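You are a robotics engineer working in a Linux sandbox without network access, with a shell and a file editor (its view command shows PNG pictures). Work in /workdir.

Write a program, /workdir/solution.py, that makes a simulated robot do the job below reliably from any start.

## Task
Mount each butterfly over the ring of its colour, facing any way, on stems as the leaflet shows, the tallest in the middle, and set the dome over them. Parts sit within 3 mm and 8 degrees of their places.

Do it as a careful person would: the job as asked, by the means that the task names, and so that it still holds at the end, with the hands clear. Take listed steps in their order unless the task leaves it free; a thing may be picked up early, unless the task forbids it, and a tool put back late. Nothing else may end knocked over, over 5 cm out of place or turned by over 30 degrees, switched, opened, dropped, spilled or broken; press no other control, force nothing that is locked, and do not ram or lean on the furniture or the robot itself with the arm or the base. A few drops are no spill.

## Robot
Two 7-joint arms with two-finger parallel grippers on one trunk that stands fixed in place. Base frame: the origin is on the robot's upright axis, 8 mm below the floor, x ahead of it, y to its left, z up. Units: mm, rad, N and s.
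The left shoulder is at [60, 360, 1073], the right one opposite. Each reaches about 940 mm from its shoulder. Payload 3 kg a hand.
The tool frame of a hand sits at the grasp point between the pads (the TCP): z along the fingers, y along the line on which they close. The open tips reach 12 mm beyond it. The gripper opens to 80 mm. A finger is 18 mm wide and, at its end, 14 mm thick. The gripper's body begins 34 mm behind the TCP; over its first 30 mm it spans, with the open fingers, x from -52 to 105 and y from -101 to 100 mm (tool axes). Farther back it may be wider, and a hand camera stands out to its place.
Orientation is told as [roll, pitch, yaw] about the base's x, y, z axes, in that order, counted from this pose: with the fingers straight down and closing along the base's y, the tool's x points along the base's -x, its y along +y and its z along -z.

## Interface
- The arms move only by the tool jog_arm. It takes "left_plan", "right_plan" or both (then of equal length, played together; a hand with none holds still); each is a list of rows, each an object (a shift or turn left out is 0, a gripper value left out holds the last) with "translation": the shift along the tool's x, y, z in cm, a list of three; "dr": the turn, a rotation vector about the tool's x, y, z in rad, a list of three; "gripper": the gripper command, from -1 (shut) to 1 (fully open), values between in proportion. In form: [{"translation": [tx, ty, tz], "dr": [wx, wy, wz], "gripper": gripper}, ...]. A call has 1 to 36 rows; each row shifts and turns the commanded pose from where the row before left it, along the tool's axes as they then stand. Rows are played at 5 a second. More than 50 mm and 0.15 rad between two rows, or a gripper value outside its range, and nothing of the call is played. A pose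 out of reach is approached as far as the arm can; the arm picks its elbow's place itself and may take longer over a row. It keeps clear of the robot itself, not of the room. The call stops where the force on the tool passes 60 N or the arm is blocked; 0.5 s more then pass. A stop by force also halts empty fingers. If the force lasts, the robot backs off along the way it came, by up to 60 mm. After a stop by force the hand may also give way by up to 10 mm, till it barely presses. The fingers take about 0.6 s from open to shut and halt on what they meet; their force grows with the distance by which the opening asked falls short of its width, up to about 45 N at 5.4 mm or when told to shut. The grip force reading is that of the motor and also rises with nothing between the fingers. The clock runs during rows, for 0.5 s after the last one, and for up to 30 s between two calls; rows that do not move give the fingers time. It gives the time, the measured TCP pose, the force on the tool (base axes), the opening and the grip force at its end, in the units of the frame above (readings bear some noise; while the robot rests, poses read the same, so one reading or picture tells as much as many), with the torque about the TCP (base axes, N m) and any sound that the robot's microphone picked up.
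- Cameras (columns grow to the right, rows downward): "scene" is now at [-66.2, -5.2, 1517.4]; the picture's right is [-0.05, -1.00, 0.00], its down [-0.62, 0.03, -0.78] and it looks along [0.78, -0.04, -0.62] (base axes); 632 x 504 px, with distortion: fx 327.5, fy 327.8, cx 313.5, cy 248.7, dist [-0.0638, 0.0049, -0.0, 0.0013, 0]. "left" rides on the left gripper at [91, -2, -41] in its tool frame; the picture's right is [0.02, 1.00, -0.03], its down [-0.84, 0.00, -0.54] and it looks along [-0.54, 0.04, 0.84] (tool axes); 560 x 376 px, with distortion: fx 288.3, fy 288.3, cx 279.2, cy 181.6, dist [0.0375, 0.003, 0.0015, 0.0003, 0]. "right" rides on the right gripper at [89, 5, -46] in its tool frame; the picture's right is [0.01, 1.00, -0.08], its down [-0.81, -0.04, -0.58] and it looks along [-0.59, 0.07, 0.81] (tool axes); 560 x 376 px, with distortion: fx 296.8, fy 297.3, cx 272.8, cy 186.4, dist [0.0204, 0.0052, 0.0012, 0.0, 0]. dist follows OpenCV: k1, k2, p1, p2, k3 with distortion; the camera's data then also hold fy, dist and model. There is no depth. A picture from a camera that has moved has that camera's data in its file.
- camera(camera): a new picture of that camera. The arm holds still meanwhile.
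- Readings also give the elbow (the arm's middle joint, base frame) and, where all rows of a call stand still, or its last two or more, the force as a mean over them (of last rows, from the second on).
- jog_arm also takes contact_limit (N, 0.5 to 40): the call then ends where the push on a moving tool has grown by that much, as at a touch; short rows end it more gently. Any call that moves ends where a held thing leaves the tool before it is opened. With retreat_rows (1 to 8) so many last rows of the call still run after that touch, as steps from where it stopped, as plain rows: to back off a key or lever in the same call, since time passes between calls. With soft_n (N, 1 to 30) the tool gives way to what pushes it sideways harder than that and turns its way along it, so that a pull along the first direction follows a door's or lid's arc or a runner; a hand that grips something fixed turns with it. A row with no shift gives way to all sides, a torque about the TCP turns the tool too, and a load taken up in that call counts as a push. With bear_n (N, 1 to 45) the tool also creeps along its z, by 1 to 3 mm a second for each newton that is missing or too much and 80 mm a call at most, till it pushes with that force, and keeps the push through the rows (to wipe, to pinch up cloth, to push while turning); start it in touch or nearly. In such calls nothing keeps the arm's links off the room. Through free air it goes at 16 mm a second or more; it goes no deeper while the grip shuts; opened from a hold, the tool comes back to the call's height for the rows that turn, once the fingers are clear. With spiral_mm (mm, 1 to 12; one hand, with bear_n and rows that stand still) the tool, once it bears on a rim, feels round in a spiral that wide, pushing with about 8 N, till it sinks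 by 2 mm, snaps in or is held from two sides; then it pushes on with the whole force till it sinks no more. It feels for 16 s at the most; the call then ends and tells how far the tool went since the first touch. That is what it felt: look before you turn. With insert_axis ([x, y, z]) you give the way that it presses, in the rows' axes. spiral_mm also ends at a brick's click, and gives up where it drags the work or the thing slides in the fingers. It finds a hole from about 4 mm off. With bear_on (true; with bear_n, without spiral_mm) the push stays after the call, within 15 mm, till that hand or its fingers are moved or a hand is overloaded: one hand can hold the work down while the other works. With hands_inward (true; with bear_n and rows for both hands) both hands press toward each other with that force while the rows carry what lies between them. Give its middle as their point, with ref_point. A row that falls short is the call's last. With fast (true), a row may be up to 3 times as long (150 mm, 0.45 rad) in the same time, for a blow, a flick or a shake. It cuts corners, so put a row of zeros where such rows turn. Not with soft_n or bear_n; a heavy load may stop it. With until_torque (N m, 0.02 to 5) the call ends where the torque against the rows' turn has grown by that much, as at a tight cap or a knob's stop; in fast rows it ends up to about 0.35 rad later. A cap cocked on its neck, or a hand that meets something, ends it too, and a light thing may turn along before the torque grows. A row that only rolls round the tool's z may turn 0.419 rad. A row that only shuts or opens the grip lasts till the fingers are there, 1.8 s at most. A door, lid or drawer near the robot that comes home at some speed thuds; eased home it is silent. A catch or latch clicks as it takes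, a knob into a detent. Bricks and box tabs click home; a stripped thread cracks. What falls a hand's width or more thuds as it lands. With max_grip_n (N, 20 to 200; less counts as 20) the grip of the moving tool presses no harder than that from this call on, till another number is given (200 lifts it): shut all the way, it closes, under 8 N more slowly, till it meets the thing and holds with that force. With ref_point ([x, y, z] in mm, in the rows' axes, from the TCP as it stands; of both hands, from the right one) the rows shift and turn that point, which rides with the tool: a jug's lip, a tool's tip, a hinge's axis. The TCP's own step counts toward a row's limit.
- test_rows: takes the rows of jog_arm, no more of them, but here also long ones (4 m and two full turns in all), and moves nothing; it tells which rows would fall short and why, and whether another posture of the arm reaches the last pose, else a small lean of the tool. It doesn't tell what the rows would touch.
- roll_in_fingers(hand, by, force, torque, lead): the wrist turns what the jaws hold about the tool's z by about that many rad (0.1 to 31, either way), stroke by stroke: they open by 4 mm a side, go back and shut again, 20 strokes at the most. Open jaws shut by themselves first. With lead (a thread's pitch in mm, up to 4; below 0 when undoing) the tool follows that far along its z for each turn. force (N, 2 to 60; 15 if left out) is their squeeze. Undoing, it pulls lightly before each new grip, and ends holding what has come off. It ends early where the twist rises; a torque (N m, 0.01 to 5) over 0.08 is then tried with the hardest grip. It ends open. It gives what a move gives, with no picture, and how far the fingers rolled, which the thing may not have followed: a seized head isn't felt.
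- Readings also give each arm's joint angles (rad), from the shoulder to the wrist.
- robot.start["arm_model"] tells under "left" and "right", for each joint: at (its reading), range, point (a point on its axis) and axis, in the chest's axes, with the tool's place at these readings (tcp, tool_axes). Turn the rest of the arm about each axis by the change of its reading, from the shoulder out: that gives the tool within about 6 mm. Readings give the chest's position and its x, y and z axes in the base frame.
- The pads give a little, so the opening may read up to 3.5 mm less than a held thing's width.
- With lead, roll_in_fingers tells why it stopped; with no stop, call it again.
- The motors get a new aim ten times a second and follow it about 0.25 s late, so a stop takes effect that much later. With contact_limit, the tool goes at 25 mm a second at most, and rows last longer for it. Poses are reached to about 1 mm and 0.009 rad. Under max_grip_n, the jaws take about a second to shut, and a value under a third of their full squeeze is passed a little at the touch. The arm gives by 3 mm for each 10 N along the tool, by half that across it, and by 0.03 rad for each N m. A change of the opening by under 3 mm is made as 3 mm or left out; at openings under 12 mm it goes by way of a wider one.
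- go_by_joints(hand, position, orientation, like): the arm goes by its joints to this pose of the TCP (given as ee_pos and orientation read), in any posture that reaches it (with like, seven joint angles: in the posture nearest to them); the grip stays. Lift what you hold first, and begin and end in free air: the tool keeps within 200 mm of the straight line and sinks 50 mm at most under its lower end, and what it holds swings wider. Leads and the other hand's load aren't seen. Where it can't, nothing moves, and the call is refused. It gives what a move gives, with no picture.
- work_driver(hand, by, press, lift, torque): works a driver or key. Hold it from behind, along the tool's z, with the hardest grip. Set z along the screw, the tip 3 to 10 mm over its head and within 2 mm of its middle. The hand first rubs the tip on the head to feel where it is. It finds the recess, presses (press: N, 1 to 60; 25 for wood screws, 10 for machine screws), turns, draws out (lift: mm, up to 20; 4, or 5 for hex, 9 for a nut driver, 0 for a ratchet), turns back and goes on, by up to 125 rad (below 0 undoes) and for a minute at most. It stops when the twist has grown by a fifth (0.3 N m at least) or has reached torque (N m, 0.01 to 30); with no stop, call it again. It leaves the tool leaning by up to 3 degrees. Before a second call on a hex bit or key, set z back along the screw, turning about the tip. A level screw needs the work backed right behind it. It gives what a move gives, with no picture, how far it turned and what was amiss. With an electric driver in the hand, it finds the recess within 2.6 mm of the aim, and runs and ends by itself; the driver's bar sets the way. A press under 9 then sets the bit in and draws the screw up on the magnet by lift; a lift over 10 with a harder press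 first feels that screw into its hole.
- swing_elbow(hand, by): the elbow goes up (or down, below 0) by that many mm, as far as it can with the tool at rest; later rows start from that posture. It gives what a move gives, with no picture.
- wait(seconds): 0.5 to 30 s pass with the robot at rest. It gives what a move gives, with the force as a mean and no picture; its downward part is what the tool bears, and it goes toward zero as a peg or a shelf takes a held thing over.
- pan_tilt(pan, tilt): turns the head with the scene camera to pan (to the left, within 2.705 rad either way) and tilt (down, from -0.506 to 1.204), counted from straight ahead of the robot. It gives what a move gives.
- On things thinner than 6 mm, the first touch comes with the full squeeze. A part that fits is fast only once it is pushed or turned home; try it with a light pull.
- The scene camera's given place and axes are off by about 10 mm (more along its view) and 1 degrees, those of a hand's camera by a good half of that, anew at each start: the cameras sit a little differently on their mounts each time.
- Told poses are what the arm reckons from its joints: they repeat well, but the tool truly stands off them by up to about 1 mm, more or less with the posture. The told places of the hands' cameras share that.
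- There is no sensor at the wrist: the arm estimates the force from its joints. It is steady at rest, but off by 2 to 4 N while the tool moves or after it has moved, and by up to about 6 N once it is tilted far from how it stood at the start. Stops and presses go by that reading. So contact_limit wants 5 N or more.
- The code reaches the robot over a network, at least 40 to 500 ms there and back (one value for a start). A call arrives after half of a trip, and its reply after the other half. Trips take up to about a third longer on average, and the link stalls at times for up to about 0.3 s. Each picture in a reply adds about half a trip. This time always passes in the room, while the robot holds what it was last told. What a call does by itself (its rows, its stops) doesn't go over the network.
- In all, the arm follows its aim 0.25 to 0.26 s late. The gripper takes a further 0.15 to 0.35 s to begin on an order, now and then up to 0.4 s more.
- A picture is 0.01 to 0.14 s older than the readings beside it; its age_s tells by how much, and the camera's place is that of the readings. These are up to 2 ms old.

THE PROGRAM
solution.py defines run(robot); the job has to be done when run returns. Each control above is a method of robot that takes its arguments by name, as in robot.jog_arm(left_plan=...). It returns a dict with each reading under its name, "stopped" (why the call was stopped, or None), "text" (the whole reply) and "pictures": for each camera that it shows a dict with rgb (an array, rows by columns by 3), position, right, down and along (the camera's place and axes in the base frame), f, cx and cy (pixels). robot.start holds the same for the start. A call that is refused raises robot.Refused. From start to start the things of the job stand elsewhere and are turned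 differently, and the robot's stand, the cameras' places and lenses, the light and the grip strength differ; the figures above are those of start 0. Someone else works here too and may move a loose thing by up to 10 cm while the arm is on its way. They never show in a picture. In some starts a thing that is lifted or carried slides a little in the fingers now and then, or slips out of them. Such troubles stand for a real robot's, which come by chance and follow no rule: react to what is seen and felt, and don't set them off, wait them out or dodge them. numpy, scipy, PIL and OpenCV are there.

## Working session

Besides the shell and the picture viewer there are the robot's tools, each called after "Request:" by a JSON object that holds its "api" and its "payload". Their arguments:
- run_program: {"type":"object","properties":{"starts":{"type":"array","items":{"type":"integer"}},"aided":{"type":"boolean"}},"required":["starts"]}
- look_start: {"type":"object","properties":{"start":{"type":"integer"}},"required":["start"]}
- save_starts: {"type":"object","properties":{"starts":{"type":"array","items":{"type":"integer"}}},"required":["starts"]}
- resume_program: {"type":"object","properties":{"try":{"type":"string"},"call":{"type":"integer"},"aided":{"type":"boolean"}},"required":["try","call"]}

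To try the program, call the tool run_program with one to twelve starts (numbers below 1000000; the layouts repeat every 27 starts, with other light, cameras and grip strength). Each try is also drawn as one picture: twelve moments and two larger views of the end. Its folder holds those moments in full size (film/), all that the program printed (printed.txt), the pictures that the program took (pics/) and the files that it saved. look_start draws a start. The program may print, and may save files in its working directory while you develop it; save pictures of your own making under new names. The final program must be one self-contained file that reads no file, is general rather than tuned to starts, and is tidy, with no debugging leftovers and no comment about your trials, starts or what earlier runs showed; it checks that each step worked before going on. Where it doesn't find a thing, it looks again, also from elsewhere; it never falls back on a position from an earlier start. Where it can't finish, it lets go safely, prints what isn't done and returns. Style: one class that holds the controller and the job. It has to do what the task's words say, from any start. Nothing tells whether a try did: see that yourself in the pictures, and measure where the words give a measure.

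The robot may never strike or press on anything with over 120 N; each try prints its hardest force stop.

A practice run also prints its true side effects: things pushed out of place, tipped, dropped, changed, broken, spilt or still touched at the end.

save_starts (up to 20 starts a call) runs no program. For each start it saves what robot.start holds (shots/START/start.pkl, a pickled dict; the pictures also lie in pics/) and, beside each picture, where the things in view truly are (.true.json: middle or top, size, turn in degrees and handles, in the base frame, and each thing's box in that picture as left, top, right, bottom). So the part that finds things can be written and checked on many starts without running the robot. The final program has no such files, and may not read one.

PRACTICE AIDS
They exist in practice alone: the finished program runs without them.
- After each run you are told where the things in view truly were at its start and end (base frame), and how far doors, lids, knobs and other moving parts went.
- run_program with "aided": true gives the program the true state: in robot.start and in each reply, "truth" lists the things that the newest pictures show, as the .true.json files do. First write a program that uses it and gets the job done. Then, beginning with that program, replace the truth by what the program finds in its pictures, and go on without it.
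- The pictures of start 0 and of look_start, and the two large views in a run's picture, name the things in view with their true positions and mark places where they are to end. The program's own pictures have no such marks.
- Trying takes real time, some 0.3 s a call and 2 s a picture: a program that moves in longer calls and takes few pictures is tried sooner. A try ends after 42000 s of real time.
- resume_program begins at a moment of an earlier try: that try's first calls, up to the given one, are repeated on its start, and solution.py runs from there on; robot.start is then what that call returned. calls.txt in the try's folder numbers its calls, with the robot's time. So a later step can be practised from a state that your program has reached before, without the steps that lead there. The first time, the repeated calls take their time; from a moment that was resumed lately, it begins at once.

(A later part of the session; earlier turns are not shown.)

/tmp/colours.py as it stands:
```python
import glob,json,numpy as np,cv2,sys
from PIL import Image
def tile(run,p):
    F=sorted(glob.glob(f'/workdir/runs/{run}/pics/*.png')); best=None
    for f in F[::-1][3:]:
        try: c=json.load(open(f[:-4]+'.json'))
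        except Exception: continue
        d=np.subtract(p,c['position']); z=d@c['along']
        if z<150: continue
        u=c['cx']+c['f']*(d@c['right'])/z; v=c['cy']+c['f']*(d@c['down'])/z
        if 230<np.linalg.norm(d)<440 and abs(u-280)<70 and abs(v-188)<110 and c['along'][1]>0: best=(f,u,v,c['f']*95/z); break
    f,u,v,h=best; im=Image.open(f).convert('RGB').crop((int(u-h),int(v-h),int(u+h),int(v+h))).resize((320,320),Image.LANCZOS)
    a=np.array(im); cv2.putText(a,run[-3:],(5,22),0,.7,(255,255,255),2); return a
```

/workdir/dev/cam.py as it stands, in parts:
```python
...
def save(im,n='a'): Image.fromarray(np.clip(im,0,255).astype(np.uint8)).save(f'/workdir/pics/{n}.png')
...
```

View /workdir/pics/final_colours2.png

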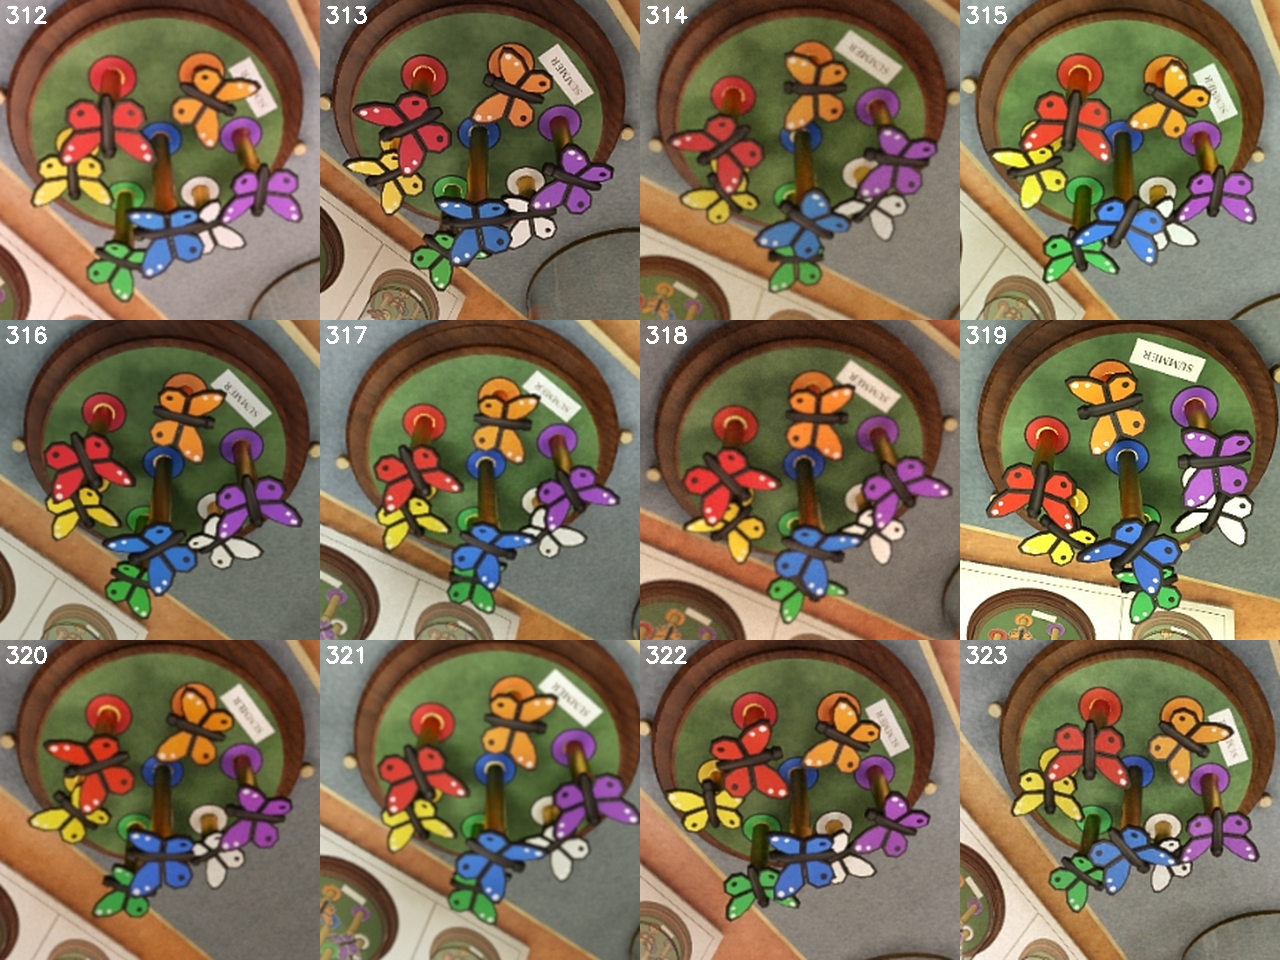

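View /workdir/pics/final_320.png

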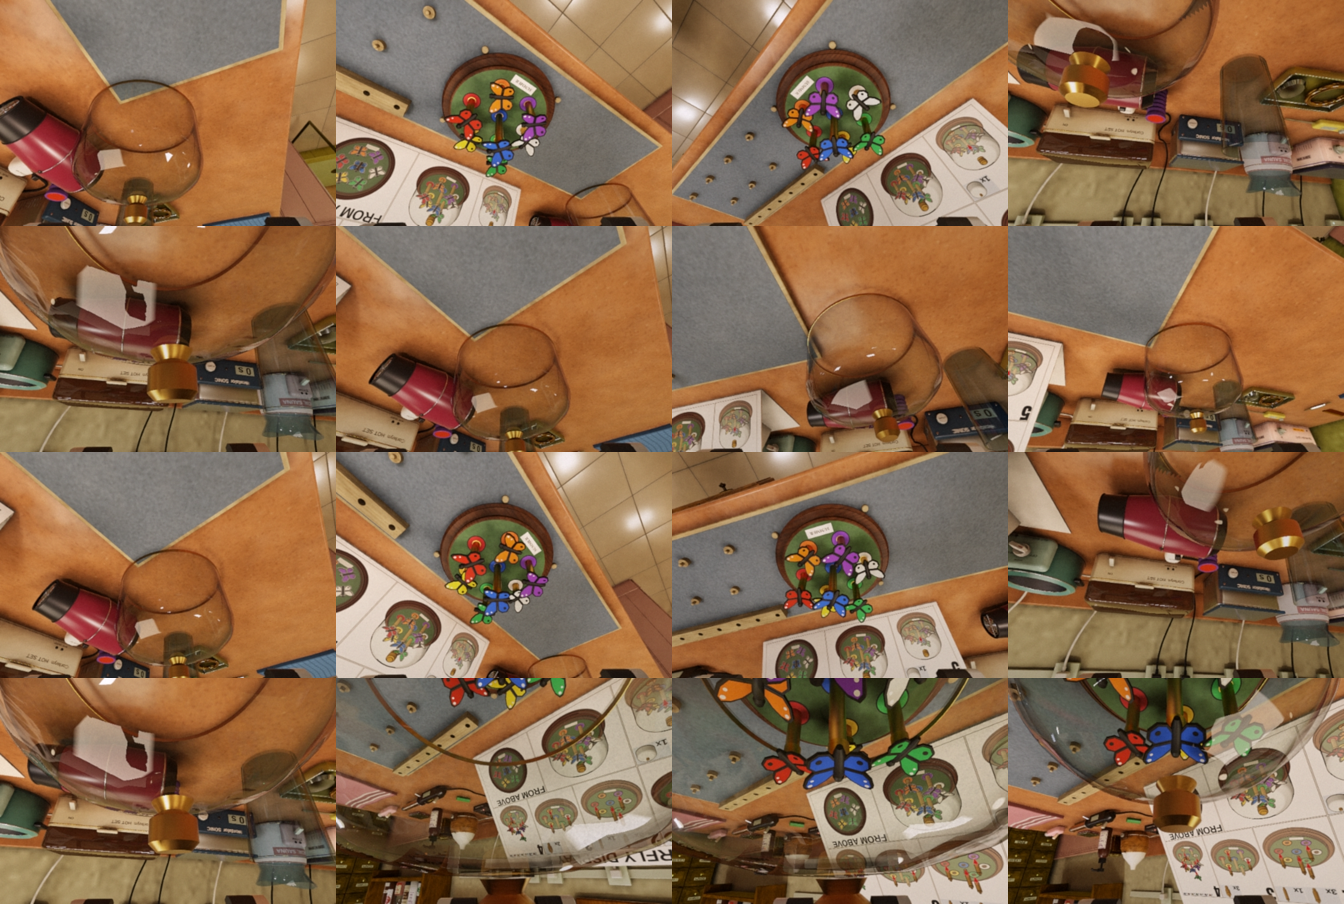

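```bash
cd /workdir; python - <<'E'
import sys; sys.path.insert(0,'/tmp')
from colours import *
P={324:(815,41,890),325:(818,150,884),326:(794,66,878)}
top=np.hstack([tile(f'042_start{s}',p) for s,p in P.items()])
bot=np.hstack([np.array(Image.open(sorted(glob.glob(f'runs/042_start{s}/film/*.png'))[-1]).convert('RGB').resize((320,255),Image.LANCZOS)) for s in P])
Image.fromarray(np.vstack([top,bot])).save('/workdir/pics/final_colours3.png')
E
echo "tries with slips: $(grep -l 'left the fingers' runs/04[012]_start*/printed.txt | wc -l)"
cat runs/04[012]_start*/printed.txt | sed -E 's/the [a-z ]*(stem of the [a-z]+ ring|butterfly) (isn|can)/X \2/' | sort | uniq -c
for d in runs/04[012]_start*; do cmp -s $d/solution.py solution.py || echo differs $d; done
grep -nE "open\(|pickle|truth|/workdir|\.save\(|imwrite|TODO|sleep" solution.py; grep -nE "^class |print\(" solution.py
```

```text
tries with slips: 11
     27 The display is complete.
      2 Trouble: X can't be reached
      3 Trouble: X isn't plainly seen in its place
      3 Trouble: the butterfly part isn't where it was seen
      6 Trouble: the butterfly part left the fingers
      2 Trouble: the dome part isn't where it was seen
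      1 Trouble: the dome part left the fingers
      1 Trouble: the fingers can't get down to the medium part
      6 Trouble: the medium part left the fingers
      1 Trouble: the short part is turned otherwise than it seemed
      1 Trouble: the short part isn't where it was seen
      3 Trouble: the tall part left the fingers
392:class DisplayBuilder:
1666:                print(f"Trouble: {trouble}")
1672:        print(f"Not done: {', '.join(left_over)}" if left_over else "The display is complete.")
```

View /workdir/pics/final_colours3.png

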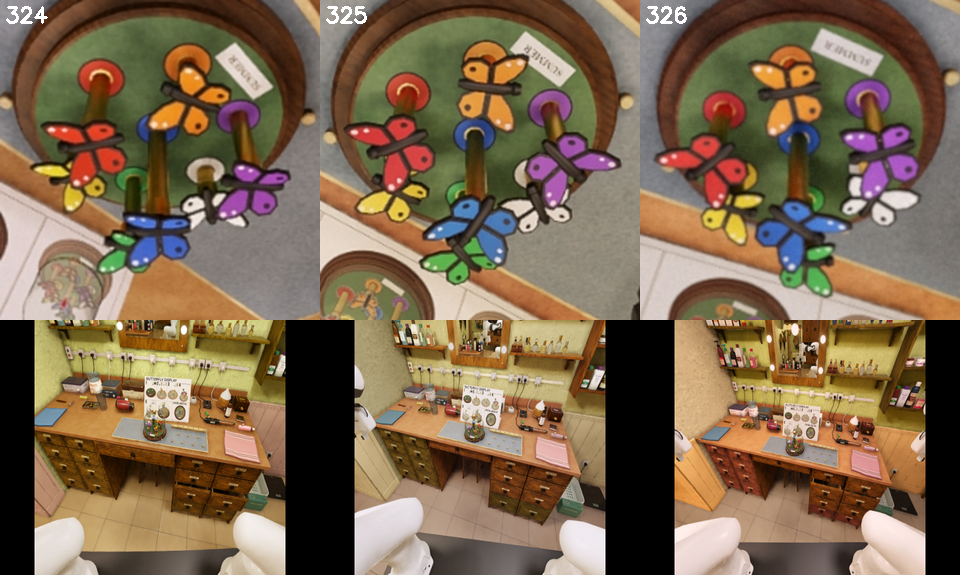

